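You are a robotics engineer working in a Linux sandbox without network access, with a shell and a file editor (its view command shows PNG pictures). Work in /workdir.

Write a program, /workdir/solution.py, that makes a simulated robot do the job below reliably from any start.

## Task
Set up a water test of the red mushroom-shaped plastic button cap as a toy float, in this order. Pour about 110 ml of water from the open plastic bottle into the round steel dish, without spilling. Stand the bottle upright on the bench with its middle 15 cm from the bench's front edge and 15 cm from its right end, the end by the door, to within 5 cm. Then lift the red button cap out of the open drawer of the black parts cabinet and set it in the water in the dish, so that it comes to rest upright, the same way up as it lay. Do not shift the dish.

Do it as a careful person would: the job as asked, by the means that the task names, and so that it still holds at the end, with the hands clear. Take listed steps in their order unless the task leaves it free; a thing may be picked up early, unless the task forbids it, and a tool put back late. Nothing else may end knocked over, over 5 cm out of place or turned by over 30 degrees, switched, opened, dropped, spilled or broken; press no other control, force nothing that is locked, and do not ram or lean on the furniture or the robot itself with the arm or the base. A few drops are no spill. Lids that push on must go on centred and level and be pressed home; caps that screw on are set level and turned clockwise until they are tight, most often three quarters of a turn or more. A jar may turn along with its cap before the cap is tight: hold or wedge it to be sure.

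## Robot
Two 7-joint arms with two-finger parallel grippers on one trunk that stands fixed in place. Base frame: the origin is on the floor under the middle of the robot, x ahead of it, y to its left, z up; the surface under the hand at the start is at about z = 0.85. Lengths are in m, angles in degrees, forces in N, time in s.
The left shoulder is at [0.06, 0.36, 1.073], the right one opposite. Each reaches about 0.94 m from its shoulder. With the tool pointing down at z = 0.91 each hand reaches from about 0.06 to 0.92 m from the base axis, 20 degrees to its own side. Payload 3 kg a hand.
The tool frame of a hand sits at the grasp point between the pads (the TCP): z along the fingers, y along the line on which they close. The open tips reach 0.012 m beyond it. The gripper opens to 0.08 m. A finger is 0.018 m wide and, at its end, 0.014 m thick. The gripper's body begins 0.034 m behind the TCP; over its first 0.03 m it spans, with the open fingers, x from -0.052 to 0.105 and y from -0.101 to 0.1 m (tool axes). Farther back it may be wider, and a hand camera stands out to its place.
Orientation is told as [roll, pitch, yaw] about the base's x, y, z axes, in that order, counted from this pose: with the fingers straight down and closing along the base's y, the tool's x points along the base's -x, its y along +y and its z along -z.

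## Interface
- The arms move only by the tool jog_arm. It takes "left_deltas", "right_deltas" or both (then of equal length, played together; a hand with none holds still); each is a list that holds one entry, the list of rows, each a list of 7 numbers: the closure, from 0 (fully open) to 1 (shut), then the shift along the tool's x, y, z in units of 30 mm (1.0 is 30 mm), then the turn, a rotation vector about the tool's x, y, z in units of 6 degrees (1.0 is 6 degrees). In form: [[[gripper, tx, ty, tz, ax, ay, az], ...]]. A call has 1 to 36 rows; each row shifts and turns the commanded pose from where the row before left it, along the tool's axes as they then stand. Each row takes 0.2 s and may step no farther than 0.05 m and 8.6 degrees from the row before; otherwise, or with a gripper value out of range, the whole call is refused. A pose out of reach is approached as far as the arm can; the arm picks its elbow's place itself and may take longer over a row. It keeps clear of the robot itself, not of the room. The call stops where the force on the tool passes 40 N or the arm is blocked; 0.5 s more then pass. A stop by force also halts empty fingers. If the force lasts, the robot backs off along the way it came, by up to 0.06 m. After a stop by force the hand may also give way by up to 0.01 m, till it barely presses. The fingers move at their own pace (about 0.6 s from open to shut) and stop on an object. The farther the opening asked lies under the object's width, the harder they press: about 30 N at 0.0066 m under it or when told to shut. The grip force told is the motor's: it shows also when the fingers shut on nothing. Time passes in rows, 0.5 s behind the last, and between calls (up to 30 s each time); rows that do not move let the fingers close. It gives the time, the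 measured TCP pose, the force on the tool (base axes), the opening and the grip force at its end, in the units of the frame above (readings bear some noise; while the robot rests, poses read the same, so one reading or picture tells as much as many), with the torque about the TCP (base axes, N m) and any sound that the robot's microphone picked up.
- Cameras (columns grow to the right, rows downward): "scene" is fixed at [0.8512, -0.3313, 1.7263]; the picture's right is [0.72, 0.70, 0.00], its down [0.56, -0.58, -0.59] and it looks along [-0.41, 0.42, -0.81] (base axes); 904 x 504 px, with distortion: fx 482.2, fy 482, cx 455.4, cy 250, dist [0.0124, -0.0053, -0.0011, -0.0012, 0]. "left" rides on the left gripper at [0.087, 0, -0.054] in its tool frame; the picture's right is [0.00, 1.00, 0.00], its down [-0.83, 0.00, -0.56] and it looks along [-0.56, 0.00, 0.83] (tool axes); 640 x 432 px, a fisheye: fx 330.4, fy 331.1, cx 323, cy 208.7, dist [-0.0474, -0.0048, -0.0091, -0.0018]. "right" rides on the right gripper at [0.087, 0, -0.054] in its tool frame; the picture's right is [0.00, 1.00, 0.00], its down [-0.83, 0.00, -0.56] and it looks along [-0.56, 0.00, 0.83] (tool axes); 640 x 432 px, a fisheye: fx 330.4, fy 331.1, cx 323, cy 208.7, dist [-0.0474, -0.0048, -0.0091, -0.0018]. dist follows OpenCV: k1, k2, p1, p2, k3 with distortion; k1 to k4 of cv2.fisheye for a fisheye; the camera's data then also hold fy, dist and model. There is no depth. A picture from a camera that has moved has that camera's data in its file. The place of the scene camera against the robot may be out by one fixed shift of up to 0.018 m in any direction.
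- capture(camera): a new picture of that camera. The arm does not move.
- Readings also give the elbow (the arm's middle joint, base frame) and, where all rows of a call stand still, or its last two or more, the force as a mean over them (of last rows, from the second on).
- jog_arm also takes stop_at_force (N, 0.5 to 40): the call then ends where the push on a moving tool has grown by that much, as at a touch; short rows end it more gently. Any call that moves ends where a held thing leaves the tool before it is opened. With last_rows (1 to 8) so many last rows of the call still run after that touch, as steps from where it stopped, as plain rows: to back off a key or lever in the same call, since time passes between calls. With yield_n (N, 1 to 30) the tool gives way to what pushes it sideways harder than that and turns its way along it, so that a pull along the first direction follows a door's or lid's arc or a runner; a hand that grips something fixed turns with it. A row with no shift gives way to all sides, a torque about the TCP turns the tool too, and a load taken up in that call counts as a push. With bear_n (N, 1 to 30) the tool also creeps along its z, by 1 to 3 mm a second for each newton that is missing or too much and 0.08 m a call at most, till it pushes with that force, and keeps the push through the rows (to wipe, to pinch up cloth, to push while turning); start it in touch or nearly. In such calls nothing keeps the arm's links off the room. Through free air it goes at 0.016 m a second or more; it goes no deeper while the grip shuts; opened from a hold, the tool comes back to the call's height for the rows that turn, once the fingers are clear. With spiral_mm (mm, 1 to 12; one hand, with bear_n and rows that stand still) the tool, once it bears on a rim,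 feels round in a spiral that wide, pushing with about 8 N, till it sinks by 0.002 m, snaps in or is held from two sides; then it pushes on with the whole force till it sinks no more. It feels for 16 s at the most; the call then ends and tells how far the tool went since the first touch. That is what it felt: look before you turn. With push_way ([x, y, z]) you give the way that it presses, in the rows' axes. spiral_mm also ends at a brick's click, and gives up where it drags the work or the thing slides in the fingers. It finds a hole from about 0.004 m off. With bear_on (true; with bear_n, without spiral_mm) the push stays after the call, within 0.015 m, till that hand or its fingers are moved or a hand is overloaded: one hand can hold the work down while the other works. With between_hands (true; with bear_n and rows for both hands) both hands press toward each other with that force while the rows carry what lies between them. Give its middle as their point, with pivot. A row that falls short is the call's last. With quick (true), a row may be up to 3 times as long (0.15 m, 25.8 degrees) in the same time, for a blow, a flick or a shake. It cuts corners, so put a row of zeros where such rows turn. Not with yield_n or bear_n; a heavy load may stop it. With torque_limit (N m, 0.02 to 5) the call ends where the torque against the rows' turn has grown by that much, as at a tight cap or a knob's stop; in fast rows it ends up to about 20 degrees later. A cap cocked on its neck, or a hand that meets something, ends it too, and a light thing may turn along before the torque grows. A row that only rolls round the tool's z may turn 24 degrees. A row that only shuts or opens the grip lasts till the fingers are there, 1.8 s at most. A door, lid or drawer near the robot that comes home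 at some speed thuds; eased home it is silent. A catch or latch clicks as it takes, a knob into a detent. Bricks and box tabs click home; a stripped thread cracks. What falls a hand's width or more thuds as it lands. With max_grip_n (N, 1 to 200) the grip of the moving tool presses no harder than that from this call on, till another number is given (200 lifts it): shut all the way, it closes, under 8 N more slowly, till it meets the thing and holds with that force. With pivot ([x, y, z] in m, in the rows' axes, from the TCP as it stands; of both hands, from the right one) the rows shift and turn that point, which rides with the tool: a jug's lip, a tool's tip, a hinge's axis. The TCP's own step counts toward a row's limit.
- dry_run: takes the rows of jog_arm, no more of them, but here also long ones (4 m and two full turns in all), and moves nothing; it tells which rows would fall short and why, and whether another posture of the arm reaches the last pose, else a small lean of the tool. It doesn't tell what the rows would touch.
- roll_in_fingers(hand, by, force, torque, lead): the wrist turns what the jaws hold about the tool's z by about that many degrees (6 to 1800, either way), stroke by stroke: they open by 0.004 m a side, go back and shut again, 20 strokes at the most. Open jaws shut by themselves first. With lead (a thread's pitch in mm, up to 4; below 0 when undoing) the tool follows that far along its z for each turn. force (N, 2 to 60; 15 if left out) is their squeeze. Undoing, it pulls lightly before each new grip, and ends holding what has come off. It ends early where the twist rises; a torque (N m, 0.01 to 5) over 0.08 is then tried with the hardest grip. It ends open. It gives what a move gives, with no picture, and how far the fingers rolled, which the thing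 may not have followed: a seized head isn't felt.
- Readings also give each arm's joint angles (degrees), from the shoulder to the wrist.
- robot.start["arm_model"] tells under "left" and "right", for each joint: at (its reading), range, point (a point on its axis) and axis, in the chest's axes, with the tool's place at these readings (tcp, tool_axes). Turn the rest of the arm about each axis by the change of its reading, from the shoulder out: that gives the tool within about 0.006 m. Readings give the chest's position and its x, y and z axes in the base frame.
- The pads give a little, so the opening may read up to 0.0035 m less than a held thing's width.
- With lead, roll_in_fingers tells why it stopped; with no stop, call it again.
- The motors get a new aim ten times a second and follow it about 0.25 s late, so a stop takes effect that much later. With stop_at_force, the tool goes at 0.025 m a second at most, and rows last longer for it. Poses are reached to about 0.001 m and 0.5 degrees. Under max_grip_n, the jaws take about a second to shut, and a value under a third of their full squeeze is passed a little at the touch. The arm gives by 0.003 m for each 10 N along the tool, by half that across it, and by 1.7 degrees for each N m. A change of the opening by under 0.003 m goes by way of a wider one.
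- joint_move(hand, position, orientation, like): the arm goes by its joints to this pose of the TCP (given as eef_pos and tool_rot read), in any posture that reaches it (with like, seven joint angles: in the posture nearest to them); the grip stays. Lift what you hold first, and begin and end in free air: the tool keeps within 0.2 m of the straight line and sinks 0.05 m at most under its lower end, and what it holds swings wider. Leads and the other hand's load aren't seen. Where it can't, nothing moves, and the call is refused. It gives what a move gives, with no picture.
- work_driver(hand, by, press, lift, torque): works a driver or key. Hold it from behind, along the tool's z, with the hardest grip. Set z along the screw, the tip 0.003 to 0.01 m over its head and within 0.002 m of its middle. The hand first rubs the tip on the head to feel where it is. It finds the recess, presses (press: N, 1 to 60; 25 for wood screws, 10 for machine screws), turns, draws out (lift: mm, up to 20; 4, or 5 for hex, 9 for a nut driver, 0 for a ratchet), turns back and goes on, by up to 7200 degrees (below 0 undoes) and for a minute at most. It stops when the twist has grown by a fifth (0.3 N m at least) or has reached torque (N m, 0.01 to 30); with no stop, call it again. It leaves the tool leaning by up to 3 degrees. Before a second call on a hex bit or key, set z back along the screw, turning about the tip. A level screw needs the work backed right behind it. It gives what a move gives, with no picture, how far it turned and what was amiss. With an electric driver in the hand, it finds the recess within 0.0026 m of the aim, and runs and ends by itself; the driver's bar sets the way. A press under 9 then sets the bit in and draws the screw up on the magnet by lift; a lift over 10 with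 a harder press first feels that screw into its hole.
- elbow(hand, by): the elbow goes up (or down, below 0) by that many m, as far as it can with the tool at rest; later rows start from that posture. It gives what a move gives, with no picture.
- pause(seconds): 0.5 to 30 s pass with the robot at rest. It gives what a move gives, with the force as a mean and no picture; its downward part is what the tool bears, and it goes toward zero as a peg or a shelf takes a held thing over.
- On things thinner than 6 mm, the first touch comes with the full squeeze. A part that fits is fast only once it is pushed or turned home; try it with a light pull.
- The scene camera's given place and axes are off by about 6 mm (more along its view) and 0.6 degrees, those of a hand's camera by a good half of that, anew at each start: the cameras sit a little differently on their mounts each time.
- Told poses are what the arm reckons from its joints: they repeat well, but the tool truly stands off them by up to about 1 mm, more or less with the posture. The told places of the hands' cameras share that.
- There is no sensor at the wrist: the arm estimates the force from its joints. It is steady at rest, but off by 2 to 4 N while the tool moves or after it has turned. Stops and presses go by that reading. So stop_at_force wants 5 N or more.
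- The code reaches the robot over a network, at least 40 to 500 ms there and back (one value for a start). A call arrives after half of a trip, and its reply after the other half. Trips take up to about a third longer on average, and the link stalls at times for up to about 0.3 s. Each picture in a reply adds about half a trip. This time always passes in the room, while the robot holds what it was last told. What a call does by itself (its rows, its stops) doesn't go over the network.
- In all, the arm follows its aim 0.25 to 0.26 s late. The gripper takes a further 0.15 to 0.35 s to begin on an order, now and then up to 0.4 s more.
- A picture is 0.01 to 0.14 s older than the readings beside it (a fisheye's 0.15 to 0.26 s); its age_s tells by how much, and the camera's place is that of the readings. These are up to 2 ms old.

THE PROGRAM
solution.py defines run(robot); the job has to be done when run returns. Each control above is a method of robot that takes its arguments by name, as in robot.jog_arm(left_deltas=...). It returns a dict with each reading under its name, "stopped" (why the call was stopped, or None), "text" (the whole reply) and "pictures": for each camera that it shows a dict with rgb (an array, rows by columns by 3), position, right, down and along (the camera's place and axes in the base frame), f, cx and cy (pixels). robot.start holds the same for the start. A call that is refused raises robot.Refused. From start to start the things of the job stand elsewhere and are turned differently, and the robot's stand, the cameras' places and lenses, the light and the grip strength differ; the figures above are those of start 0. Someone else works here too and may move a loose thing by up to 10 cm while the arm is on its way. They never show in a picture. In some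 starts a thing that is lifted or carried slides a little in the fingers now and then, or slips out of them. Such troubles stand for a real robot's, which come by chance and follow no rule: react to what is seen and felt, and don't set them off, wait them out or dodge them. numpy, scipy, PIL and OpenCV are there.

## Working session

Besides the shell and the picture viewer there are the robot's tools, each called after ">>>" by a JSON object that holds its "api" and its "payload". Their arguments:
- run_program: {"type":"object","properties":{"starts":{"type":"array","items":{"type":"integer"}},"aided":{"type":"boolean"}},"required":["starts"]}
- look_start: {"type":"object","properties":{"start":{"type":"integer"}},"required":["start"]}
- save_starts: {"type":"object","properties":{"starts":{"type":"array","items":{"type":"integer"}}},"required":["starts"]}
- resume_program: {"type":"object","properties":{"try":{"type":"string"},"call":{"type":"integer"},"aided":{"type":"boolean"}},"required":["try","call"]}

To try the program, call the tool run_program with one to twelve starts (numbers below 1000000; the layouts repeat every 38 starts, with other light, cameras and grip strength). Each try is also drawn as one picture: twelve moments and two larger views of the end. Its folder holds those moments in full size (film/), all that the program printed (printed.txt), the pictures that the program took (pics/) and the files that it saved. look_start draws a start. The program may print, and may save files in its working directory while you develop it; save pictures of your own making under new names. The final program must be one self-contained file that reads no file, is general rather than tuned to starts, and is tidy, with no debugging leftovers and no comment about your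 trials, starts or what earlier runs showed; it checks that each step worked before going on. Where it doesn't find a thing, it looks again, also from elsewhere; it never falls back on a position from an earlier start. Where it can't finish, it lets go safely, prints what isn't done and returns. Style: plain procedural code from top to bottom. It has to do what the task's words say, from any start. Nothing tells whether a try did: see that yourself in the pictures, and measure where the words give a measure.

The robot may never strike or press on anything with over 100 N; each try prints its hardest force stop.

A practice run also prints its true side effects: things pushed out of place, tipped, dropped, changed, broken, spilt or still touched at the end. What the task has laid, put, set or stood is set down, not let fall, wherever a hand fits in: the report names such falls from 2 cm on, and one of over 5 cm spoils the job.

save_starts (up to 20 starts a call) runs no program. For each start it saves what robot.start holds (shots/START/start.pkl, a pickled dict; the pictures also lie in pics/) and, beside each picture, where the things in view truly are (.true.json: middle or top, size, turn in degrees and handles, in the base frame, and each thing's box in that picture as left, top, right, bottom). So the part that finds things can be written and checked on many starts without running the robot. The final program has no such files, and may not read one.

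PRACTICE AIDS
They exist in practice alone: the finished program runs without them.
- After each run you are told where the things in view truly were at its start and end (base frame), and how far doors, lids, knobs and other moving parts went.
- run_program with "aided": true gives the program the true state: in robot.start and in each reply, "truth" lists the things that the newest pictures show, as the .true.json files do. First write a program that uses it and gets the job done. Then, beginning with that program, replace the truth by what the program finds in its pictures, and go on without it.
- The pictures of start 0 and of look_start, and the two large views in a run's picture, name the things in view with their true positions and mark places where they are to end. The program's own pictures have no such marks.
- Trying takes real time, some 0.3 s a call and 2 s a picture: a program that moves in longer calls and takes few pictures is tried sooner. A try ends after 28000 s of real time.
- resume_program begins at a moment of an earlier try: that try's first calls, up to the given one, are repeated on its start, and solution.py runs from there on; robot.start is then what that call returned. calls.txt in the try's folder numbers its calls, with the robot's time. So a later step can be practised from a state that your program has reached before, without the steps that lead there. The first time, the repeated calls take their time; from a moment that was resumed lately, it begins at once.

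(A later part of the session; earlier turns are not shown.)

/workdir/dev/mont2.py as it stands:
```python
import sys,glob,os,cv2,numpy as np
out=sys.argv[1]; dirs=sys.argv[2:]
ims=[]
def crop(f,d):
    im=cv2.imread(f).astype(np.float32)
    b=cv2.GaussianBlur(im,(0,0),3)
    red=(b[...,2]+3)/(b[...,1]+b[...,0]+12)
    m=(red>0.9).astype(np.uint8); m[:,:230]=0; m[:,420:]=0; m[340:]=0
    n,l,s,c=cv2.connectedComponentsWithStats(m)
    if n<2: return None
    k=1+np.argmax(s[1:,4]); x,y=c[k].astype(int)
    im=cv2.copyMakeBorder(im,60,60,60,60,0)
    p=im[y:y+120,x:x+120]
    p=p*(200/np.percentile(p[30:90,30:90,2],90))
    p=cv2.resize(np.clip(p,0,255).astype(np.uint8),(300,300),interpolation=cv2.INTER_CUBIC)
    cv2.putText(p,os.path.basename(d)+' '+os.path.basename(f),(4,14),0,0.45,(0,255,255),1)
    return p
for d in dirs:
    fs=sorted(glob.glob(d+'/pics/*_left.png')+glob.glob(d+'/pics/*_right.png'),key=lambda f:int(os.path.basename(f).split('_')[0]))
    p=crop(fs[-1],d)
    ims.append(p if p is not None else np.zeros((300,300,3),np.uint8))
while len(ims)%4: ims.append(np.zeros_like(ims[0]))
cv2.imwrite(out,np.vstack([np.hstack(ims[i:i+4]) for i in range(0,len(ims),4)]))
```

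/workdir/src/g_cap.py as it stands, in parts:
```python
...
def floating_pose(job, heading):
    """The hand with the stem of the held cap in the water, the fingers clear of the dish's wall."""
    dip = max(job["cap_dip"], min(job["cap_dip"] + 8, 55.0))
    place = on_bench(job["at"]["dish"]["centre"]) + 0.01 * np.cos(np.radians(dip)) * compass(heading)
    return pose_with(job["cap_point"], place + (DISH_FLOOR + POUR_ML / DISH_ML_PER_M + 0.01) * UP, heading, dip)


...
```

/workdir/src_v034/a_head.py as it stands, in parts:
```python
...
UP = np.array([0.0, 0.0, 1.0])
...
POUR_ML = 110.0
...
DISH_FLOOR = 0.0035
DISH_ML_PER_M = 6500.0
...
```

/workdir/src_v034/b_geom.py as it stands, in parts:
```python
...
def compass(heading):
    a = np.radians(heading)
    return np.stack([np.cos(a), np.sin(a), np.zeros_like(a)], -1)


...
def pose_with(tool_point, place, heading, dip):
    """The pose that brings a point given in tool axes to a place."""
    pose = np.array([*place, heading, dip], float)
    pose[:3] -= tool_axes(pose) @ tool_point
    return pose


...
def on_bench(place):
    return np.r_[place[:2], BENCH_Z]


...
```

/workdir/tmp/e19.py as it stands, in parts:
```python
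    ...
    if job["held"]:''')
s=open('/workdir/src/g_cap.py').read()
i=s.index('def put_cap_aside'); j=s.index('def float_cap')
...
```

```bash
cd /workdir && grep -n "def floating_pose" -A 6 src/g_cap.py && python3 - <<'EOF'
p='src/g_cap.py'; s=open(p).read()
old='''    place = on_bench(job["at"]["dish"]["centre"]) + 0.01 * np.cos(np.radians(dip)) * compass(heading)
    return pose_with(job["cap_point"], place + (DISH_FLOOR + POUR_ML / DISH_ML_PER_M + 0.01) * UP, heading, dip)
'''
new='''    surface = on_bench(job["at"]["dish"]["centre"]) + (DISH_FLOOR + POUR_ML / DISH_ML_PER_M) * UP
    return pose_with(job["cap_point"], surface + 0.01 * UP, heading, dip)
'''
assert old in s; open(p,'w').write(s.replace(old,new))
EOF
./mk final; awk '{printf "%s:%s:%s ", $1,$2,substr($4,1,3)}' runs/035_start216/calls.txt; python3 - <<'EOF'
import cv2,numpy as np,json,glob,os
d='runs/035_start216/pics/'
fs=sorted(glob.glob(d+'*_right.png'),key=lambda f:int(os.path.basename(f).split('_')[0]))[8:24]
ims=[]
for f in fs:
    im=cv2.resize(cv2.imread(f),(320,216)); cv2.putText(im,os.path.basename(f),(4,14),0,0.45,(0,255,255),1); ims.append(im)
cv2.imwrite('m216.png',np.vstack([np.hstack(ims[i:i+4]) for i in range(0,16,4)]))
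EOF
```

```text
142:def floating_pose(job, heading):
143-    """The hand with the stem of the held cap in the water, the fingers clear of the dish's wall."""
144-    dip = max(job["cap_dip"], min(job["cap_dip"] + 8, 55.0))
145-    place = on_bench(job["at"]["dish"]["centre"]) + 0.01 * np.cos(np.radians(dip)) * compass(heading)
146-    return pose_with(job["cap_point"], place + (DISH_FLOOR + POUR_ML / DISH_ML_PER_M + 0.01) * UP, heading, dip)
147-
148-
1196 solution.py
1:1.6:jog 2:1.8:cap 3:4.0:jog 4:4.2:cap 5:6.7:jog 6:7.8:joi 7:12.6:jog 8:14.3:jog 9:14.5:cap 10:16.6:jog 11:16.8:cap 12:25.1:jog 13:25.2:cap 14:31.7:jog 15:31.9:cap 16:38.0:jog 17:43.3:jog 18:43.4:cap 19:49.1:jog 20:52.1:joi 21:56.6:jog 22:56.8:cap 23:60.1:jog 24:60.2:cap 25:63.2:jog 26:63.3:cap 27:64.9:jog 28:68.0:jog 29:70.7:jog 30:73.2:jog 31:74.2:jog 32:76.4:pau 33:76.6:cap 34:82.0:jog 35:83.7:jog 36:86.8:jog 37:88.0:jog 38:92.5:jog 39:95.1:joi 40:99.5:jog 41:99.6:cap 42:102.8:jog 43:103.0:cap 44:106.0:jog 45:106.1:cap 46:107.8:jog 47:110.9:jog 48:113.1:jog 49:115.6:jog 50:116.7:jog 51:118.8:pau 52:119.0:cap 53:126.7:jog 54:130.6:jog 55:130.7:cap 56:135.1:jog 57:135.3:cap 58:138.9:jog 59:145.5:jog 60:153.4:jog 61:156.8:jog 62:162.1:jog 63:163.2:jog 64:165.3:pau 65:165.5:cap 66:169.5:jog 67:173.6:jog 68:173.8:cap 69:178.3:jog 70:178.5:cap 71:182.1:jog 72:188.8:jog 73:196.7:jog 74:200.2:jog 75:205.7:jog 76:206.7:jog 77:208.8:pau 78:209.0:cap 79:210.7:jog 80:212.8:pau 81:213.0:cap 82:216.5:jog 83:220.6:jog 84:220.8:cap 85:225.1:jog 86:225.2:cap 87:228.8:jog 88:235.5:jog 89:243.3:jog 90:246.8:jog 91:252.1:jog 92:253.1:jog 93:255.3:pau 94:255.5:cap 95:259.3:jog 96:259.4:cap 97:261.4:jog 98:264.4:jog 99:266.4:jog 100:270.7:jog 101:270.9:cap 102:275.7:jog 103:279.5:joi 104:284.4:jog 105:290.9:jog 106:291.1:cap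 107:299.4:jog 108:299.6:cap 109:306.1:jog 110:311.8:jog 111:311.9:cap 112:317.6:jog 113:323.7:joi 114:324.9:jog 115:328.2:jog 116:328.4:cap 117:331.1:jog 118:332.2:jog 119:332.3:cap 120:335.2:jog 121:335.3:cap 122:337.2:jog 123:339.6:jog 124:340.7:jog 125:342.9:jog 126:345.0:jog 127:348.7:jog 128:354.0:jog 129:354.2:cap 130:357.2:jog 131:359.4:jog 132:361.0:jog 133:365.5:jog 134:369.2:pau 135:369.3:cap 136:371.6:jog 
```

View /workdir/m216.png

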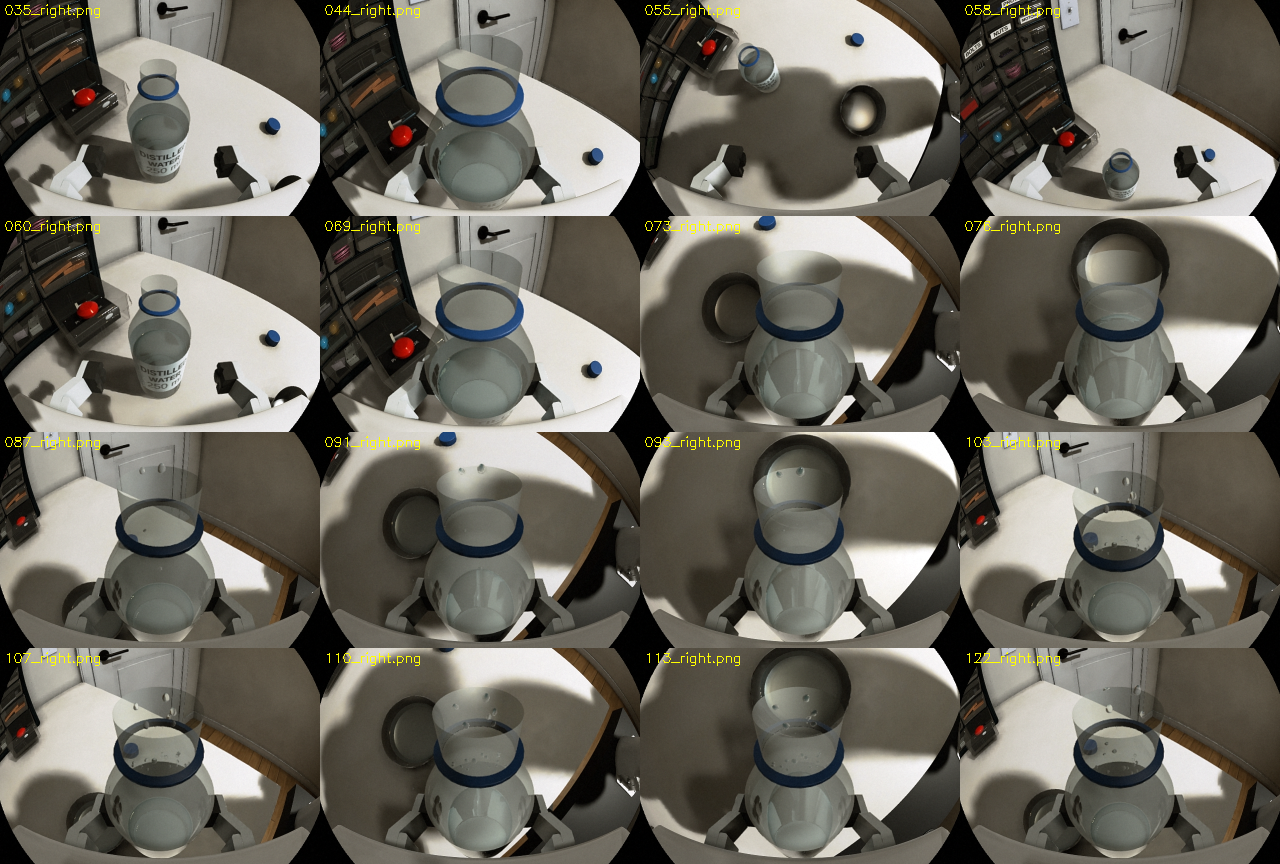

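```bash
cd /workdir && diff final_v034.py solution.py
```

```text
1079,1080c1079,1080
<     place = on_bench(job["at"]["dish"]["centre"]) + 0.01 * np.cos(np.radians(dip)) * compass(heading)
<     return pose_with(job["cap_point"], place + (DISH_FLOOR + POUR_ML / DISH_ML_PER_M + 0.01) * UP, heading, dip)
---
>     surface = on_bench(job["at"]["dish"]["centre"]) + (DISH_FLOOR + POUR_ML / DISH_ML_PER_M) * UP
>     return pose_with(job["cap_point"], surface + 0.01 * UP, heading, dip)
```

>>> {"api": "run_program", "payload": {"starts": [224,225,226,227,228,229,230,231,232,233,234,251]}}

```text
start 224: the program ran to its end; ended at 279 s after 107 calls; force stops 0; side effects: none; picture: runs/041_start224/film.png
truly, at the start (base frame, m): distilled water bottle middle [0.43, -0.024, 0.929], turned -145.0 degrees; parts dish middle [0.283, 0.188, 0.867], turned 123.0 degrees; bench front strip top [0.31, 0.6, 0.85], turned -90.0 degrees; mushroom button cap middle [0.777, -0.029, 0.907], turned -90.0 degrees; breadboard middle [0.87, 0.12, 1.068], turned -90.0 degrees; lid middle [0.5, -0.23, 0.858], turned -90.0 degrees; gears drawer middle [0.919, 0.239, 1.157], slid to 0.0 (shut 0.0, open 0.118); caps drawer middle [0.919, 0.18, 1.157], slid to 0.0 (shut 0.0, open 0.118); fifth-lowest-row third-from-left drawer middle [0.919, 0.239, 1.112], slid to 0.0 (shut 0.0, open 0.118); terminals drawer middle [0.919, 0.299, 1.157], slid to 0.0 (shut 0.0, open 0.118); fifth-lowest-row fourth-from-left drawer middle [0.919, 0.18, 1.112], slid to 0.0 (shut 0.0, open 0.118); fifth-lowest-row second-from-left drawer middle [0.919, 0.299, 1.112], slid to 0.0 (shut 0.0, open 0.118); short relay middle [0.922, 0.301, 1.113], turned -96.0 degrees; servos drawer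 middle [0.919, 0.12, 1.157], slid to 0.0 (shut 0.0, open 0.118); fourth-lowest-row third-from-left drawer middle [0.919, 0.239, 1.067], slid to 0.0 (shut 0.0, open 0.118); fourth-lowest-row fourth-from-left drawer middle [0.919, 0.18, 1.067], slid to 0.0 (shut 0.0, open 0.118)
truly, at the end (base frame, m): distilled water bottle middle [0.32, -0.222, 0.929], turned 131.0 degrees; parts dish middle [0.283, 0.188, 0.867], turned 123.0 degrees; bench front strip top [0.31, 0.6, 0.85], turned -90.0 degrees; mushroom button cap middle [0.287, 0.187, 0.867], turned 97.0 degrees; alcohol dispenser dish middle [0.5, 0.9, 0.95], slid to -0.0 (shut 0.0, open 0.007); servo angle dial middle [0.491, 0.588, 0.889], turned to -0.0 degrees (shut -90.0, open 90.0); jumper wire middle [0.457, 0.628, 0.852], turned 50.0 degrees; servo horn middle [0.549, 0.578, 0.921], turned to -0.0 degrees (shut -92.0, open 92.0); servo tester switch middle [0.487, 0.544, 0.882], turned to -12.0 degrees (shut -12.0, open 12.0); flux brush middle [0.488, 0.825, 0.866], turned -32.0 degrees; practice board middle [0.52, 0.69, 0.858], turned -86.0 degrees; sweep button middle [0.487, 0.508, 0.883], slid to -0.0 (shut 0.0, open 0.003); alcohol dispenser middle [0.5, 0.9, 0.894], turned -90.0 degrees; servo tester middle [0.515, 0.55, 0.884], turned -90.0 degrees; battery pack middle [0.541, 0.512, 0.896], turned -90.0 degrees; three-way terminal block middle [0.578, 0.715, 0.857], turned -62.0 degrees
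truly, parts that move: gears drawer slides from 0 (shut) to 118 (open) mm: 0 at the start, 0 to 0 on the way, 0 at the end; caps drawer slides from 0 (shut) to 118 (open) mm: 0 at the start, 0 to 0 on the way, 0 at the end; fifth-lowest-row third-from-left drawer slides from 0 (shut) to 118 (open) mm: 0 at the start, 0 to 0 on the way, 0 at the end; terminals drawer slides from 0 (shut) to 118 (open) mm: 0 at the start, 0 to 0 on the way, 0 at the end; fifth-lowest-row fourth-from-left drawer slides from 0 (shut) to 118 (open) mm: 0 at the start, 0 to 0 on the way, 0 at the end; fifth-lowest-row second-from-left drawer slides from 0 (shut) to 118 (open) mm: 0 at the start, 0 to 0 on the way, 0 at the end; servos drawer slides from 0 (shut) to 118 (open) mm: 0 at the start, 0 to 0 on the way, 0 at the end; fourth-lowest-row third-from-left drawer slides from 0 (shut) to 118 (open) mm: 0 at the start, 0 to 0 on the way, 0 at the end
Poured 104 ml.
Done.

start 225: the program ran to its end; ended at 297 s after 103 calls; force stops 0; side effects: none; picture: runs/041_start225/film.png
truly, at the start (base frame, m): distilled water bottle middle [0.311, -0.145, 0.929], turned 50.0 degrees; parts dish middle [0.347, 0.274, 0.867], turned -116.0 degrees; bench front strip top [0.36, 0.6, 0.85], turned -90.0 degrees; mushroom button cap middle [0.827, -0.029, 0.907], turned -90.0 degrees; lid middle [0.55, -0.23, 0.858], turned -90.0 degrees; battery pack middle [0.591, 0.512, 0.896], turned -90.0 degrees; sweep button middle [0.537, 0.508, 0.883], slid to -0.0 (shut 0.0, open 0.003); servo horn middle [0.599, 0.578, 0.921], turned to -0.0 degrees (shut -92.0, open 92.0); boards drawer middle [0.968, 0.329, 1.2], slid to 0.0 (shut 0.0, open 0.118); servo tester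 switch middle [0.537, 0.544, 0.882], turned to -12.0 degrees (shut -12.0, open 12.0); fifth-lowest-row far-left drawer middle [0.969, 0.359, 1.112], slid to 0.0 (shut 0.0, open 0.118); fifth-lowest-row second-from-left drawer middle [0.969, 0.299, 1.112], slid to 0.0 (shut 0.0, open 0.118); short relay middle [0.972, 0.301, 1.113], turned -96.0 degrees; servo tester middle [0.565, 0.55, 0.884], turned -90.0 degrees; wire drawer middle [0.968, 0.21, 1.2], slid to 0.0 (shut 0.0, open 0.118); servo angle dial middle [0.541, 0.588, 0.889], turned to -0.0 degrees (shut -90.0, open 90.0)
truly, at the end (base frame, m): distilled water bottle middle [0.377, -0.22, 0.929], turned -29.0 degrees; parts dish middle [0.347, 0.274, 0.867], turned -116.0 degrees; bench front strip top [0.36, 0.6, 0.85], turned -90.0 degrees; mushroom button cap middle [0.348, 0.275, 0.868], turned -60.0 degrees; sweep button middle [0.537, 0.508, 0.883], slid to -0.0 (shut 0.0, open 0.003); servo tester switch middle [0.537, 0.544, 0.882], turned to -12.0 degrees (shut -12.0, open 12.0); battery pack middle [0.591, 0.512, 0.896], turned -90.0 degrees; alcohol dispenser dish middle [0.55, 0.9, 0.95], slid to -0.0 (shut 0.0, open 0.007); servo angle dial middle [0.541, 0.588, 0.889], turned to -0.0 degrees (shut -90.0, open 90.0); jumper wire middle [0.506, 0.628, 0.852], turned 50.0 degrees; jumper wire middle [0.528, 0.752, 0.852], turned -55.0 degrees; servo tester middle [0.565, 0.55, 0.884], turned -90.0 degrees; servo horn middle [0.599, 0.578, 0.921], turned to -0.0 degrees (shut -92.0, open 92.0); flux brush middle [0.538, 0.825, 0.866], turned -32.0 degrees; practice board middle [0.57, 0.69, 0.858], turned -86.0 degrees; alcohol dispenser middle [0.55, 0.9, 0.894], turned -90.0 degrees
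truly, parts that move: sweep button slides from 0 (shut) to 3 (open) mm: -0 at the start, -0 to -0 on the way, -0 at the end; servo horn turns from -92 (shut) to 92 (open) degrees: -0 at the start, -0 to -0 on the way, -0 at the end; boards drawer slides from 0 (shut) to 118 (open) mm: 0 at the start, 0 to 0 on the way, 0 at the end; servo tester switch turns from -12 (shut) to 12 (open) degrees: -12 at the start, -12 to -12 on the way, -12 at the end; fifth-lowest-row far-left drawer slides from 0 (shut) to 118 (open) mm: 0 at the start, 0 to 0 on the way, 0 at the end; fifth-lowest-row second-from-left drawer slides from 0 (shut) to 118 (open) mm: 0 at the start, 0 to 0 on the way, 0 at the end; wire drawer slides from 0 (shut) to 118 (open) mm: 0 at the start, 0 to 0 on the way, 0 at the end; servo angle dial turns from -90 (shut) to 90 (open) degrees: -0 at the start, -0 to -0 on the way, -0 at the end
Poured 105 ml.
Done.

start 226: the program ran to its end; ended at 421 s after 174 calls; force stops 0; side effects: none; picture: runs/041_start226/film.png
truly, at the start (base frame, m): distilled water bottle middle [0.282, -0.114, 0.929], turned -88.0 degrees; parts dish middle [0.439, 0.241, 0.867], turned 83.0 degrees; bench front strip top [0.36, 0.6, 0.85], turned -90.0 degrees; mushroom button cap middle [0.827, -0.029, 0.907], turned -90.0 degrees; lid middle [0.55, -0.23, 0.858], turned -90.0 degrees; fifth-lowest-row third-from-left drawer middle [0.969, 0.239, 1.112], slid to 0.0 (shut 0.0, open 0.118); battery pack middle [0.591, 0.512, 0.896], turned -90.0 degrees; gears drawer middle [0.969, 0.239, 1.157], slid to 0.0 (shut 0.0, open 0.118); fifth-lowest-row fourth-from-left drawer middle [0.969, 0.18, 1.112], slid to 0.0 (shut 0.0, open 0.118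); fourth-lowest-row third-from-left drawer middle [0.969, 0.239, 1.067], slid to 0.0 (shut 0.0, open 0.118); caps drawer middle [0.969, 0.18, 1.157], slid to 0.0 (shut 0.0, open 0.118); fifth-lowest-row second-from-left drawer middle [0.969, 0.299, 1.112], slid to 0.0 (shut 0.0, open 0.118); motors drawer middle [0.969, -0.059, 1.157], slid to 0.0 (shut 0.0, open 0.118); terminals drawer middle [0.969, 0.299, 1.157], slid to 0.0 (shut 0.0, open 0.118); fifth-lowest-row far-right drawer middle [0.965, -0.059, 1.112], slid to 0.004 (shut 0.0, open 0.118); wire drawer middle [0.968, 0.209, 1.2], slid to 0.0 (shut 0.0, open 0.118)
truly, at the end (base frame, m): distilled water bottle middle [0.379, -0.225, 0.929], turned -165.0 degrees; parts dish middle [0.439, 0.241, 0.867], turned 83.0 degrees; bench front strip top [0.36, 0.6, 0.85], turned -90.0 degrees; mushroom button cap middle [0.439, 0.244, 0.868], turned -90.0 degrees; sweep button middle [0.537, 0.508, 0.883], slid to -0.0 (shut 0.0, open 0.003); battery pack middle [0.591, 0.512, 0.896], turned -90.0 degrees; servo tester switch middle [0.537, 0.544, 0.882], turned to -12.0 degrees (shut -12.0, open 12.0); alcohol dispenser dish middle [0.55, 0.9, 0.95], slid to -0.0 (shut 0.0, open 0.007); servo tester middle [0.565, 0.55, 0.884], turned -90.0 degrees; servo angle dial middle [0.541, 0.588, 0.889], turned to -0.0 degrees (shut -90.0, open 90.0); jumper wire middle [0.507, 0.628, 0.852], turned 50.0 degrees; servo horn middle [0.599, 0.578, 0.921], turned to -0.0 degrees (shut -92.0, open 92.0); jumper wire middle [0.529, 0.751, 0.852], turned -55.0 degrees; flux brush middle [0.538, 0.825, 0.866], turned -32.0 degrees; practice board middle [0.57, 0.69, 0.858], turned -86.0 degrees; alcohol dispenser middle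 [0.55, 0.9, 0.894], turned -90.0 degrees
truly, parts that move: fifth-lowest-row third-from-left drawer slides from 0 (shut) to 118 (open) mm: 0 at the start, 0 to 0 on the way, 0 at the end; gears drawer slides from 0 (shut) to 118 (open) mm: 0 at the start, 0 to 0 on the way, 0 at the end; fifth-lowest-row fourth-from-left drawer slides from 0 (shut) to 118 (open) mm: 0 at the start, 0 to 0 on the way, 0 at the end; fourth-lowest-row third-from-left drawer slides from 0 (shut) to 118 (open) mm: 0 at the start, 0 to 0 on the way, 0 at the end; caps drawer slides from 0 (shut) to 118 (open) mm: 0 at the start, 0 to 0 on the way, 0 at the end; fifth-lowest-row second-from-left drawer slides from 0 (shut) to 118 (open) mm: 0 at the start, 0 to 0 on the way, 0 at the end; motors drawer slides from 0 (shut) to 118 (open) mm: 0 at the start, 0 to 0 on the way, 0 at the end; terminals drawer slides from 0 (shut) to 118 (open) mm: 0 at the start, 0 to 0 on the way, 0 at the end
Setback: the bottle slid in the fingers and needs a new grip.
Setback: the bottle slid in the fingers and needs a new grip.
Poured 113 ml.
Done.

start 227: the program ran to its end; ended at 245 s after 90 calls; force stops 0; side effects: none; picture: runs/041_start227/film.png
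truly, at the start (base frame, m): distilled water bottle middle [0.551, 0.088, 0.929], turned 38.0 degrees; parts dish middle [0.388, 0.193, 0.867], turned 36.0 degrees; bench front strip top [0.41, 0.6, 0.85], turned -90.0 degrees; mushroom button cap middle [0.877, -0.029, 0.907], turned -90.0 degrees; lid middle [0.6, -0.23, 0.858], turned -90.0 degrees; sweep button middle [0.587, 0.508, 0.883], slid to -0.0 (shut 0.0, open 0.003); battery pack middle [0.641, 0.512, 0.896], turned -90.0 degrees; servo tester switch middle [0.587, 0.544, 0.882], turned to -12.0 degrees (shut -12.0, open 12.0); motors drawer middle [1.019, -0.059, 1.157], slid to 0.0 (shut 0.0, open 0.118); fifth-lowest-row far-right drawer middle [1.015, -0.059, 1.112], slid to 0.004 (shut 0.0, open 0.118); project box middle [0.877, -0.029, 0.886], turned -90.0 degrees; proto drawer middle [1.018, -0.029, 1.2], slid to 0.0 (shut 0.0, open 0.118); battery box middle [0.974, -0.021, 1.013], turned -91.0 degrees; servo tester middle [0.615, 0.55, 0.884], turned -90.0 degrees; servo horn middle [0.649, 0.578, 0.921], turned to -0.0 degrees (shut -92.0, open 92.0); servo angle dial middle [0.591, 0.588, 0.889], turned to -0.0 degrees (shut -90.0, open 90.0)
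truly, at the end (base frame, m): distilled water bottle middle [0.428, -0.226, 0.929], turned 48.0 degrees; parts dish middle [0.388, 0.193, 0.867], turned 36.0 degrees; bench front strip top [0.41, 0.6, 0.85], turned -90.0 degrees; mushroom button cap middle [0.39, 0.194, 0.867], turned -89.0 degrees; sweep button middle [0.587, 0.508, 0.883], slid to -0.0 (shut 0.0, open 0.003); jumper wire middle [0.557, 0.628, 0.852], turned 50.0 degrees; servo angle dial middle [0.591, 0.588, 0.889], turned to -0.0 degrees (shut -90.0, open 90.0); alcohol dispenser dish middle [0.6, 0.9, 0.95], slid to -0.0 (shut 0.0, open 0.007); jumper wire middle [0.579, 0.751, 0.852], turned -55.0 degrees
truly, parts that move: sweep button slides from 0 (shut) to 3 (open) mm: -0 at the start, -0 to -0 on the way, -0 at the end; servo tester switch turns from -12 (shut) to 12 (open) degrees: -12 at the start, -12 to -12 on the way, -12 at the end; motors drawer slides from 0 (shut) to 118 (open) mm: 0 at the start, 0 to 0 on the way, 0 at the end; fifth-lowest-row far-right drawer slides from 0 (shut) to 118 (open) mm: 4 at the start, 4 to 4 on the way, 4 at the end; proto drawer slides from 0 (shut) to 118 (open) mm: 0 at the start, 0 to 0 on the way, 0 at the end; servo horn turns from -92 (shut) to 92 (open) degrees: -0 at the start, -0 to -0 on the way, -0 at the end; servo angle dial turns from -90 (shut) to 90 (open) degrees: -0 at the start, -0 to -0 on the way, -0 at the end; fourth-lowest-row far-right drawer slides from 0 (shut) to 118 (open) mm: 0 at the start, 0 to 0 on the way, 0 at the end
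Poured 114 ml.
Done.

start 228: the program ran to its end; ended at 297 s after 99 calls; force stops 0; side effects: none; picture: runs/041_start228/film.png
truly, at the start (base frame, m): distilled water bottle middle [0.744, -0.124, 0.929], turned 151.0 degrees; parts dish middle [0.377, 0.228, 0.867], turned 145.0 degrees; bench front strip top [0.41, 0.65, 0.85], turned -90.0 degrees; mushroom button cap middle [0.877, 0.021, 0.907], turned -90.0 degrees; lid middle [0.6, -0.18, 0.858], turned -90.0 degrees; sweep button middle [0.587, 0.558, 0.883], slid to -0.0 (shut 0.0, open 0.003); battery pack middle [0.641, 0.562, 0.896], turned -90.0 degrees; caps drawer middle [1.019, 0.23, 1.157], slid to 0.0 (shut 0.0, open 0.118); fifth-lowest-row fourth-from-left drawer middle [1.019, 0.23, 1.112], slid to 0.0 (shut 0.0, open 0.118); wire drawer middle [1.018, 0.259, 1.2], slid to 0.0 (shut 0.0, open 0.118); servos drawer middle [1.019, 0.17, 1.157], slid to 0.0 (shut 0.0, open 0.118); gears drawer middle [1.019, 0.289, 1.157], slid to 0.0 (shut 0.0, open 0.118); fifth-lowest-row fifth-from-left drawer middle [1.019, 0.17, 1.112], slid to 0.0 (shut 0.0, open 0.118)
truly, at the end (base frame, m): distilled water bottle middle [0.431, -0.168, 0.929], turned 164.0 degrees; parts dish middle [0.377, 0.228, 0.867], turned 145.0 degrees; bench front strip top [0.41, 0.65, 0.85], turned -90.0 degrees; mushroom button cap middle [0.378, 0.228, 0.868], turned -2.0 degrees; sweep button middle [0.587, 0.558, 0.883], slid to -0.0 (shut 0.0, open 0.003)
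truly, parts that move: sweep button slides from 0 (shut) to 3 (open) mm: -0 at the start, -0 to -0 on the way, -0 at the end; caps drawer slides from 0 (shut) to 118 (open) mm: 0 at the start, 0 to 0 on the way, 0 at the end; fifth-lowest-row fourth-from-left drawer slides from 0 (shut) to 118 (open) mm: 0 at the start, 0 to 0 on the way, 0 at the end; wire drawer slides from 0 (shut) to 118 (open) mm: 0 at the start, 0 to 0 on the way, 0 at the end; servos drawer slides from 0 (shut) to 118 (open) mm: 0 at the start, 0 to 0 on the way, 0 at the end; gears drawer slides from 0 (shut) to 118 (open) mm: 0 at the start, 0 to 0 on the way, 0 at the end; fifth-lowest-row fifth-from-left drawer slides from 0 (shut) to 118 (open) mm: 0 at the start, 0 to 0 on the way, 0 at the end; batteries drawer slides from 0 (shut) to 118 (open) mm: 0 at the start, 0 to 0 on the way, 0 at the end
Poured 115 ml.
Done.

start 229: the program ran to its end; ended at 388 s after 148 calls; force stops 0; side effects: none; picture: runs/041_start229/film.png
truly, at the start (base frame, m): distilled water bottle middle [0.353, -0.222, 0.929], turned -68.0 degrees; parts dish middle [0.478, 0.315, 0.867], turned 64.0 degrees; bench front strip top [0.36, 0.6, 0.85], turned -90.0 degrees; mushroom button cap middle [0.827, -0.029, 0.907], turned -90.0 degrees; lid middle [0.55, -0.23, 0.858], turned -90.0 degrees; gears drawer middle [0.969, 0.239, 1.157], slid to 0.0 (shut 0.0, open 0.118); wire drawer middle [0.968, 0.209, 1.2], slid to 0.0 (shut 0.0, open 0.118); battery pack middle [0.591, 0.512, 0.896], turned -90.0 degrees; fifth-lowest-row third-from-left drawer middle [0.969, 0.239, 1.112], slid to 0.0 (shut 0.0, open 0.118); terminals drawer middle [0.969, 0.299, 1.157], slid to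 0.0 (shut 0.0, open 0.118); fifth-lowest-row fourth-from-left drawer middle [0.969, 0.18, 1.112], slid to 0.0 (shut 0.0, open 0.118); fifth-lowest-row second-from-left drawer middle [0.969, 0.299, 1.112], slid to 0.0 (shut 0.0, open 0.118); sweep button middle [0.537, 0.508, 0.883], slid to -0.0 (shut 0.0, open 0.003); boards drawer middle [0.968, 0.329, 1.2], slid to 0.0 (shut 0.0, open 0.118); fourth-lowest-row third-from-left drawer middle [0.969, 0.239, 1.067], slid to 0.0 (shut 0.0, open 0.118); fourth-lowest-row fourth-from-left drawer middle [0.969, 0.18, 1.067], slid to 0.0 (shut 0.0, open 0.118)
truly, at the end (base frame, m): distilled water bottle middle [0.384, -0.229, 0.929], turned 15.0 degrees; parts dish middle [0.478, 0.315, 0.867], turned 64.0 degrees; bench front strip top [0.36, 0.6, 0.85], turned -90.0 degrees; mushroom button cap middle [0.479, 0.319, 0.868], turned -93.0 degrees; sweep button middle [0.537, 0.508, 0.883], slid to -0.0 (shut 0.0, open 0.003); battery pack middle [0.591, 0.512, 0.896], turned -90.0 degrees; servo tester switch middle [0.537, 0.544, 0.882], turned to -12.0 degrees (shut -12.0, open 12.0); servo horn middle [0.599, 0.578, 0.921], turned to -0.0 degrees (shut -92.0, open 92.0); servo tester middle [0.565, 0.55, 0.884], turned -90.0 degrees; servo angle dial middle [0.541, 0.588, 0.889], turned to -0.0 degrees (shut -90.0, open 90.0); jumper wire middle [0.507, 0.628, 0.852], turned 50.0 degrees; alcohol dispenser dish middle [0.55, 0.9, 0.95], slid to -0.0 (shut 0.0, open 0.007); jumper wire middle [0.529, 0.751, 0.852], turned -55.0 degrees; flux brush middle [0.538, 0.825, 0.866], turned -32.0 degrees; practice board middle [0.57, 0.69, 0.858], turned -86.0 degrees; alcohol dispenser middle [0.55, 0.9, 0.894], turned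 -90.0 degrees
truly, parts that move: gears drawer slides from 0 (shut) to 118 (open) mm: 0 at the start, 0 to 0 on the way, 0 at the end; wire drawer slides from 0 (shut) to 118 (open) mm: 0 at the start, 0 to 0 on the way, 0 at the end; fifth-lowest-row third-from-left drawer slides from 0 (shut) to 118 (open) mm: 0 at the start, 0 to 0 on the way, 0 at the end; terminals drawer slides from 0 (shut) to 118 (open) mm: 0 at the start, 0 to 0 on the way, 0 at the end; fifth-lowest-row fourth-from-left drawer slides from 0 (shut) to 118 (open) mm: 0 at the start, 0 to 0 on the way, 0 at the end; fifth-lowest-row second-from-left drawer slides from 0 (shut) to 118 (open) mm: 0 at the start, 0 to 0 on the way, 0 at the end; sweep button slides from 0 (shut) to 3 (open) mm: -0 at the start, -0 to -0 on the way, -0 at the end; boards drawer slides from 0 (shut) to 118 (open) mm: 0 at the start, 0 to 0 on the way, 0 at the end
Setback: the bottle slid in the fingers and needs a new grip.
Poured 114 ml.
Done.

start 230: the program ran to its end; ended at 254 s after 100 calls; force stops 0; side effects: none; picture: runs/041_start230/film.png
truly, at the start (base frame, m): distilled water bottle middle [0.452, -0.109, 0.929], turned 75.0 degrees; parts dish middle [0.329, 0.126, 0.867], turned 140.0 degrees; bench front strip top [0.36, 0.75, 0.85], turned -90.0 degrees; mushroom button cap middle [0.827, 0.121, 0.907], turned -90.0 degrees; lid middle [0.55, -0.08, 0.858], turned -90.0 degrees
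truly, at the end (base frame, m): distilled water bottle middle [0.379, -0.075, 0.929], turned 25.0 degrees; parts dish middle [0.329, 0.126, 0.867], turned 140.0 degrees; mushroom button cap middle [0.329, 0.129, 0.867], turned -10.0 degrees; lid middle [0.55, -0.08, 0.858], turned -90.0 degrees
truly, parts that move: batteries drawer slides from 0 (shut) to 118 (open) mm: 0 at the start, 0 to 0 on the way, 0 at the end; bolts drawer slides from 0 (shut) to 118 (open) mm: 0 at the start, 0 to 0 on the way, 0 at the end; proto drawer slides from 0 (shut) to 118 (open) mm: 0 at the start, 0 to 0 on the way, 0 at the end; nuts drawer slides from 0 (shut) to 118 (open) mm: 0 at the start, 0 to 0 on the way, 0 at the end; servos drawer slides from 0 (shut) to 118 (open) mm: 0 at the start, 0 to 0 on the way, 0 at the end; fifth-lowest-row sixth-from-left drawer slides from 0 (shut) to 118 (open) mm: 0 at the start, 0 to 0 on the way, 0 at the end; fifth-lowest-row seventh-from-left drawer slides from 0 (shut) to 118 (open) mm: 0 at the start, 0 to 0 on the way, 0 at the end; motors drawer slides from 0 (shut) to 118 (open) mm: 0 at the start, 0 to 0 on the way, 0 at the end
Poured 107 ml.
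Done.

start 231: the program ran to its end; ended at 306 s after 115 calls; force stops 0; side effects: none; picture: runs/041_start231/film.png
truly, at the start (base frame, m): distilled water bottle middle [0.662, -0.147, 0.929], turned 29.0 degrees; parts dish middle [0.399, -0.052, 0.867], turned -6.0 degrees; bench front strip top [0.36, 0.65, 0.85], turned -90.0 degrees; mushroom button cap middle [0.827, 0.021, 0.907], turned -90.0 degrees; lid middle [0.55, -0.18, 0.858], turned -90.0 degrees; batteries drawer middle [0.968, 0.14, 1.2], slid to 0.0 (shut 0.0, open 0.118); servos drawer middle [0.969, 0.17, 1.157], slid to 0.0 (shut 0.0, open 0.118); wire drawer middle [0.968, 0.259, 1.2], slid to 0.0 (shut 0.0, open 0.118); caps drawer middle [0.969, 0.23, 1.157], slid to 0.0 (shut 0.0, open 0.118); bolts drawer middle [0.969, 0.11, 1.157], slid to 0.0 (shut 0.0, open 0.118); fifth-lowest-row fifth-from-left drawer middle [0.969, 0.17, 1.112], slid to 0.0 (shut 0.0, open 0.118); long relay middle [0.929, 0.349, 1.113], turned -82.0 degrees; fifth-lowest-row fourth-from-left drawer middle [0.969, 0.23, 1.112], slid to 0.0 (shut 0.0, open 0.118); gears drawer middle [0.969, 0.289, 1.157], slid to 0.0 (shut 0.0, open 0.118); fifth-lowest-row sixth-from-left drawer middle [0.969, 0.11, 1.112], slid to 0.0 (shut 0.0, open 0.118); nuts drawer middle [0.969, 0.051, 1.157], slid to 0.0 (shut 0.0, open 0.118)
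truly, at the end (base frame, m): distilled water bottle middle [0.377, -0.172, 0.929], turned 69.0 degrees; parts dish middle [0.399, -0.052, 0.867], turned -6.0 degrees; bench front strip top [0.36, 0.65, 0.85], turned -90.0 degrees; mushroom button cap middle [0.399, -0.052, 0.868], turned 100.0 degrees; lid middle [0.55, -0.18, 0.858], turned -90.0 degrees
truly, parts that move: batteries drawer slides from 0 (shut) to 118 (open) mm: 0 at the start, 0 to 0 on the way, 0 at the end; servos drawer slides from 0 (shut) to 118 (open) mm: 0 at the start, 0 to 0 on the way, 0 at the end; wire drawer slides from 0 (shut) to 118 (open) mm: 0 at the start, 0 to 0 on the way, 0 at the end; caps drawer slides from 0 (shut) to 118 (open) mm: 0 at the start, 0 to 0 on the way, 0 at the end; bolts drawer slides from 0 (shut) to 118 (open) mm: 0 at the start, 0 to 0 on the way, 0 at the end; fifth-lowest-row fifth-from-left drawer slides from 0 (shut) to 118 (open) mm: 0 at the start, 0 to 0 on the way, 0 at the end; fifth-lowest-row fourth-from-left drawer slides from 0 (shut) to 118 (open) mm: 0 at the start, 0 to 0 on the way, 0 at the end; gears drawer slides from 0 (shut) to 118 (open) mm: 0 at the start, 0 to 0 on the way, 0 at the end
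Poured 109 ml.
Done.

start 232: the program ran to its end; ended at 336 s after 105 calls; force stops 0; side effects: none; picture: runs/041_start232/film.png
truly, at the start (base frame, m): distilled water bottle middle [0.709, -0.112, 0.929], turned -102.0 degrees; parts dish middle [0.445, 0.373, 0.867], turned 158.0 degrees; bench front strip top [0.41, 0.65, 0.85], turned -90.0 degrees; mushroom button cap middle [0.877, 0.021, 0.907], turned -90.0 degrees; lid middle [0.6, -0.18, 0.858], turned -90.0 degrees; project box middle [0.877, 0.021, 0.886], turned -90.0 degrees; fifth-lowest-row far-right drawer middle [1.015, -0.009, 1.112], slid to 0.004 (shut 0.0, open 0.118); bottom-row far-right drawer middle [0.903, 0.021, 0.889], slid to 0.115 (shut 0.0, open 0.118); motors drawer middle [1.019, -0.009, 1.157], slid to 0.0 (shut 0.0, open 0.118); fourth-lowest-row far-right drawer middle [1.019, -0.009, 1.067], slid to 0.0 (shut 0.0, open 0.118); narrow perfboard middle [0.98, 0.035, 0.962], turned -90.0 degrees; proto drawer middle [1.018, 0.021, 1.2], slid to 0.0 (shut 0.0, open 0.118); small motor middle [0.934, 0.007, 0.881], turned -10.0 degrees; fifth-lowest-row seventh-from-left drawer middle [1.019, 0.051, 1.112], slid to 0.0 (shut 0.0, open 0.118); nuts drawer middle [1.019, 0.051, 1.157], slid to 0.0 (shut 0.0, open 0.118); fourth-lowest-row seventh-from-left drawer middle [1.019, 0.051, 1.067], slid to 0.0 (shut 0.0, open 0.118)
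truly, at the end (base frame, m): distilled water bottle middle [0.426, -0.176, 0.929], turned -74.0 degrees; parts dish middle [0.445, 0.373, 0.867], turned 158.0 degrees; bench front strip top [0.41, 0.65, 0.85], turned -90.0 degrees; mushroom button cap middle [0.445, 0.375, 0.869], turned -17.0 degrees; sweep button middle [0.587, 0.558, 0.883], slid to -0.0 (shut 0.0, open 0.003); battery pack middle [0.641, 0.562, 0.896], turned -90.0 degrees; servo tester switch middle [0.587, 0.594, 0.882], turned to -12.0 degrees (shut -12.0, open 12.0); servo angle dial middle [0.591, 0.638, 0.889], turned to -0.0 degrees (shut -90.0, open 90.0); servo tester middle [0.615, 0.6, 0.884], turned -90.0 degrees; servo horn middle [0.649, 0.628, 0.921], turned to -0.0 degrees (shut -92.0, open 92.0); jumper wire middle [0.557, 0.678, 0.852], turned 50.0 degrees
truly, parts that move: fifth-lowest-row far-right drawer slides from 0 (shut) to 118 (open) mm: 4 at the start, 4 to 4 on the way, 4 at the end; bottom-row far-right drawer slides from 0 (shut) to 118 (open) mm: 115 at the start, 114.1 to 115 on the way, 114.1 at the end; motors drawer slides from 0 (shut) to 118 (open) mm: 0 at the start, 0 to 0 on the way, 0 at the end; fourth-lowest-row far-right drawer slides from 0 (shut) to 118 (open) mm: 0 at the start, 0 to 0 on the way, 0 at the end; proto drawer slides from 0 (shut) to 118 (open) mm: 0 at the start, 0 to 0 on the way, 0 at the end; fifth-lowest-row seventh-from-left drawer slides from 0 (shut) to 118 (open) mm: 0 at the start, 0 to 0 on the way, 0 at the end; nuts drawer slides from 0 (shut) to 118 (open) mm: 0 at the start, 0 to 0 on the way, 0 at the end; fourth-lowest-row seventh-from-left drawer slides from 0 (shut) to 118 (open) mm: 0 at the start, 0 to 0 on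 the way, 0 at the end
Poured 122 ml.
Done.

start 233: the program ran to its end; ended at 399 s after 142 calls; force stops 0; side effects: none; picture: runs/041_start233/film.png
truly, at the start (base frame, m): distilled water bottle middle [0.321, -0.159, 0.929], turned 19.0 degrees; parts dish middle [0.415, 0.044, 0.867], turned -138.0 degrees; bench front strip top [0.41, 0.55, 0.85], turned -90.0 degrees; mushroom button cap middle [0.877, -0.079, 0.907], turned -90.0 degrees; lid middle [0.6, -0.28, 0.858], turned -90.0 degrees
truly, at the end (base frame, m): distilled water bottle middle [0.431, -0.277, 0.929], turned 45.0 degrees; parts dish middle [0.415, 0.044, 0.867], turned -138.0 degrees; bench front strip top [0.41, 0.55, 0.85], turned -90.0 degrees; mushroom button cap middle [0.415, 0.041, 0.867], turned 17.0 degrees; alcohol dispenser dish middle [0.6, 0.85, 0.95], slid to -0.0 (shut 0.0, open 0.007); lid middle [0.6, -0.28, 0.858], turned -90.0 degrees; flux brush middle [0.588, 0.775, 0.866], turned -32.0 degrees
truly, parts that move: sweep button slides from 0 (shut) to 3 (open) mm: -0 at the start, -0 to -0 on the way, -0 at the end; servo tester switch turns from -12 (shut) to 12 (open) degrees: -12 at the start, -12 to -12 on the way, -12 at the end; servo horn turns from -92 (shut) to 92 (open) degrees: -0 at the start, -0 to -0 on the way, -0 at the end; gears drawer slides from 0 (shut) to 118 (open) mm: 0 at the start, 0 to 0 on the way, 0 at the end; wire drawer slides from 0 (shut) to 118 (open) mm: 0 at the start, 0 to 0 on the way, 0 at the end; terminals drawer slides from 0 (shut) to 118 (open) mm: 0 at the start, 0 to 0 on the way, 0 at the end; fifth-lowest-row third-from-left drawer slides from 0 (shut) to 118 (open)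 mm: 0 at the start, 0 to 0 on the way, 0 at the end; caps drawer slides from 0 (shut) to 118 (open) mm: 0 at the start, 0 to 0 on the way, 0 at the end
Poured 105 ml.
Setback: the cap slipped out of the fingers.
Setback: the cap was not seen where it lay.
Setback: the cap lay upside down and had to be rolled over.
Done.

start 234: the program ran to its end; ended at 278 s after 106 calls; force stops 0; side effects: none; picture: runs/041_start234/film.png
truly, at the start (base frame, m): distilled water bottle middle [0.385, -0.176, 0.929], turned 43.0 degrees; parts dish middle [0.356, -0.035, 0.867], turned 50.0 degrees; bench front strip top [0.41, 0.65, 0.85], turned -90.0 degrees; mushroom button cap middle [0.877, 0.021, 0.907], turned -90.0 degrees; lid middle [0.6, -0.18, 0.858], turned -90.0 degrees; batteries drawer middle [1.018, 0.14, 1.2], slid to 0.0 (shut 0.0, open 0.118); bolts drawer middle [1.019, 0.11, 1.157], slid to 0.0 (shut 0.0, open 0.118); servos drawer middle [1.019, 0.17, 1.157], slid to 0.0 (shut 0.0, open 0.118); nuts drawer middle [1.019, 0.051, 1.157], slid to 0.0 (shut 0.0, open 0.118); proto drawer middle [1.018, 0.021, 1.2], slid to 0.0 (shut 0.0, open 0.118); fifth-lowest-row sixth-from-left drawer middle [1.019, 0.11, 1.112], slid to 0.0 (shut 0.0, open 0.118); project box middle [0.877, 0.021, 0.886], turned -90.0 degrees; fifth-lowest-row fifth-from-left drawer middle [1.019, 0.17, 1.112], slid to 0.0 (shut 0.0, open 0.118); fifth-lowest-row seventh-from-left drawer middle [1.019, 0.051, 1.112], slid to 0.0 (shut 0.0, open 0.118); caps drawer middle [1.019, 0.23, 1.157], slid to 0.0 (shut 0.0, open 0.118); motors drawer middle [1.019, -0.009, 1.157], slid to 0.0 (shut 0.0, open 0.118)
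truly, at the end (base frame, m): distilled water bottle middle [0.426, -0.178, 0.929], turned 15.0 degrees; parts dish middle [0.356, -0.035, 0.867], turned 50.0 degrees; mushroom button cap middle [0.358, -0.035, 0.867], turned -76.0 degrees; lid middle [0.6, -0.18, 0.858], turned -90.0 degrees
truly, parts that move: batteries drawer slides from 0 (shut) to 118 (open) mm: 0 at the start, 0 to 0 on the way, 0 at the end; bolts drawer slides from 0 (shut) to 118 (open) mm: 0 at the start, 0 to 0 on the way, 0 at the end; servos drawer slides from 0 (shut) to 118 (open) mm: 0 at the start, 0 to 0 on the way, 0 at the end; nuts drawer slides from 0 (shut) to 118 (open) mm: 0 at the start, 0 to 0 on the way, 0 at the end; proto drawer slides from 0 (shut) to 118 (open) mm: 0 at the start, 0 to 0 on the way, 0 at the end; fifth-lowest-row sixth-from-left drawer slides from 0 (shut) to 118 (open) mm: 0 at the start, 0 to 0 on the way, 0 at the end; fifth-lowest-row fifth-from-left drawer slides from 0 (shut) to 118 (open) mm: 0 at the start, 0 to 0 on the way, 0 at the end; fifth-lowest-row seventh-from-left drawer slides from 0 (shut) to 118 (open) mm: 0 at the start, 0 to 0 on the way, 0 at the end
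Poured 111 ml.
Done.

start 251: the program ran to its end; ended at 285 s after 102 calls; force stops 0; side effects: none; picture: runs/041_start251/film.png
truly, at the start (base frame, m): distilled water bottle middle [0.633, -0.046, 0.929], turned -163.0 degrees; parts dish middle [0.381, 0.251, 0.867], turned -128.0 degrees; bench front strip top [0.41, 0.65, 0.85], turned -90.0 degrees; mushroom button cap middle [0.877, 0.021, 0.907], turned -90.0 degrees; lid middle [0.6, -0.18, 0.858], turned -90.0 degrees; battery pack middle [0.641, 0.562, 0.896], turned -90.0 degrees; sweep button middle [0.587, 0.558, 0.883], slid to -0.0 (shut 0.0, open 0.003); servo horn middle [0.649, 0.628, 0.921], turned to -0.0 degrees (shut -92.0, open 92.0); servo tester switch middle [0.587, 0.594, 0.882], turned to -12.0 degrees (shut -12.0, open 12.0); gears drawer middle [1.019, 0.289, 1.157], slid to 0.0 (shut 0.0, open 0.118); fifth-lowest-row third-from-left drawer middle [1.019, 0.289, 1.112], slid to 0.0 (shut 0.0, open 0.118); fifth-lowest-row second-from-left drawer middle [1.019, 0.349, 1.112], slid to 0.0 (shut 0.0, open 0.118); wire drawer middle [1.018, 0.259, 1.2], slid to 0.0 (shut 0.0, open 0.118); boards drawer middle [1.018, 0.379, 1.2], slid to 0.0 (shut 0.0, open 0.118); caps drawer middle [1.019, 0.23, 1.157], slid to 0.0 (shut 0.0, open 0.118); fourth-lowest-row third-from-left drawer middle [1.019, 0.289, 1.067], slid to 0.0 (shut 0.0, open 0.118)
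truly, at the end (base frame, m): distilled water bottle middle [0.43, -0.177, 0.929], turned -133.0 degrees; parts dish middle [0.381, 0.251, 0.867], turned -128.0 degrees; bench front strip top [0.41, 0.65, 0.85], turned -90.0 degrees; mushroom button cap middle [0.38, 0.256, 0.867], turned -5.0 degrees; sweep button middle [0.587, 0.558, 0.883], slid to -0.0 (shut 0.0, open 0.003)
truly, parts that move: sweep button slides from 0 (shut) to 3 (open) mm: -0 at the start, -0 to -0 on the way, -0 at the end; servo horn turns from -92 (shut) to 92 (open) degrees: -0 at the start, -0 to -0 on the way, -0 at the end; servo tester switch turns from -12 (shut) to 12 (open) degrees: -12 at the start, -12 to -12 on the way, -12 at the end; gears drawer slides from 0 (shut) to 118 (open) mm: 0 at the start, 0 to 0 on the way, 0 at the end; fifth-lowest-row third-from-left drawer slides from 0 (shut) to 118 (open) mm: 0 at the start, 0 to 0 on the way, 0 at the end; fifth-lowest-row second-from-left drawer slides from 0 (shut) to 118 (open) mm: 0 at the start, 0 to 0 on the way, 0 at the end; wire drawer slides from 0 (shut) to 118 (open) mm: 0 at the start, 0 to 0 on the way, 0 at the end; boards drawer slides from 0 (shut) to 118 (open) mm: 0 at the start, 0 to 0 on the way, 0 at the end
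Poured 110 ml.
Done.
```

```bash
cd /workdir && cp solution.py final_v041.py && cp -r src src_v041 && python3 dev/mont2.py m041.png runs/041_start2* && grep -n "DEV" src/f_bottle.py | cut -c1-170 && ./mk
```

```text
63:    dev("  ring", (job["ring"] @ bottle_axes(job["upright"]) * 1000).round(1), round(ring["turned"], 1), round(job["upright"], 1))  # DEV
116:        dev("WATER", amount, round(score.max(), 2), round(score[np.abs(amounts - amount) > 20].max(), 2))  # DEV
171:        dev("TILT", last, bottle_tilt(job))  # DEV
1245 solution.py
```

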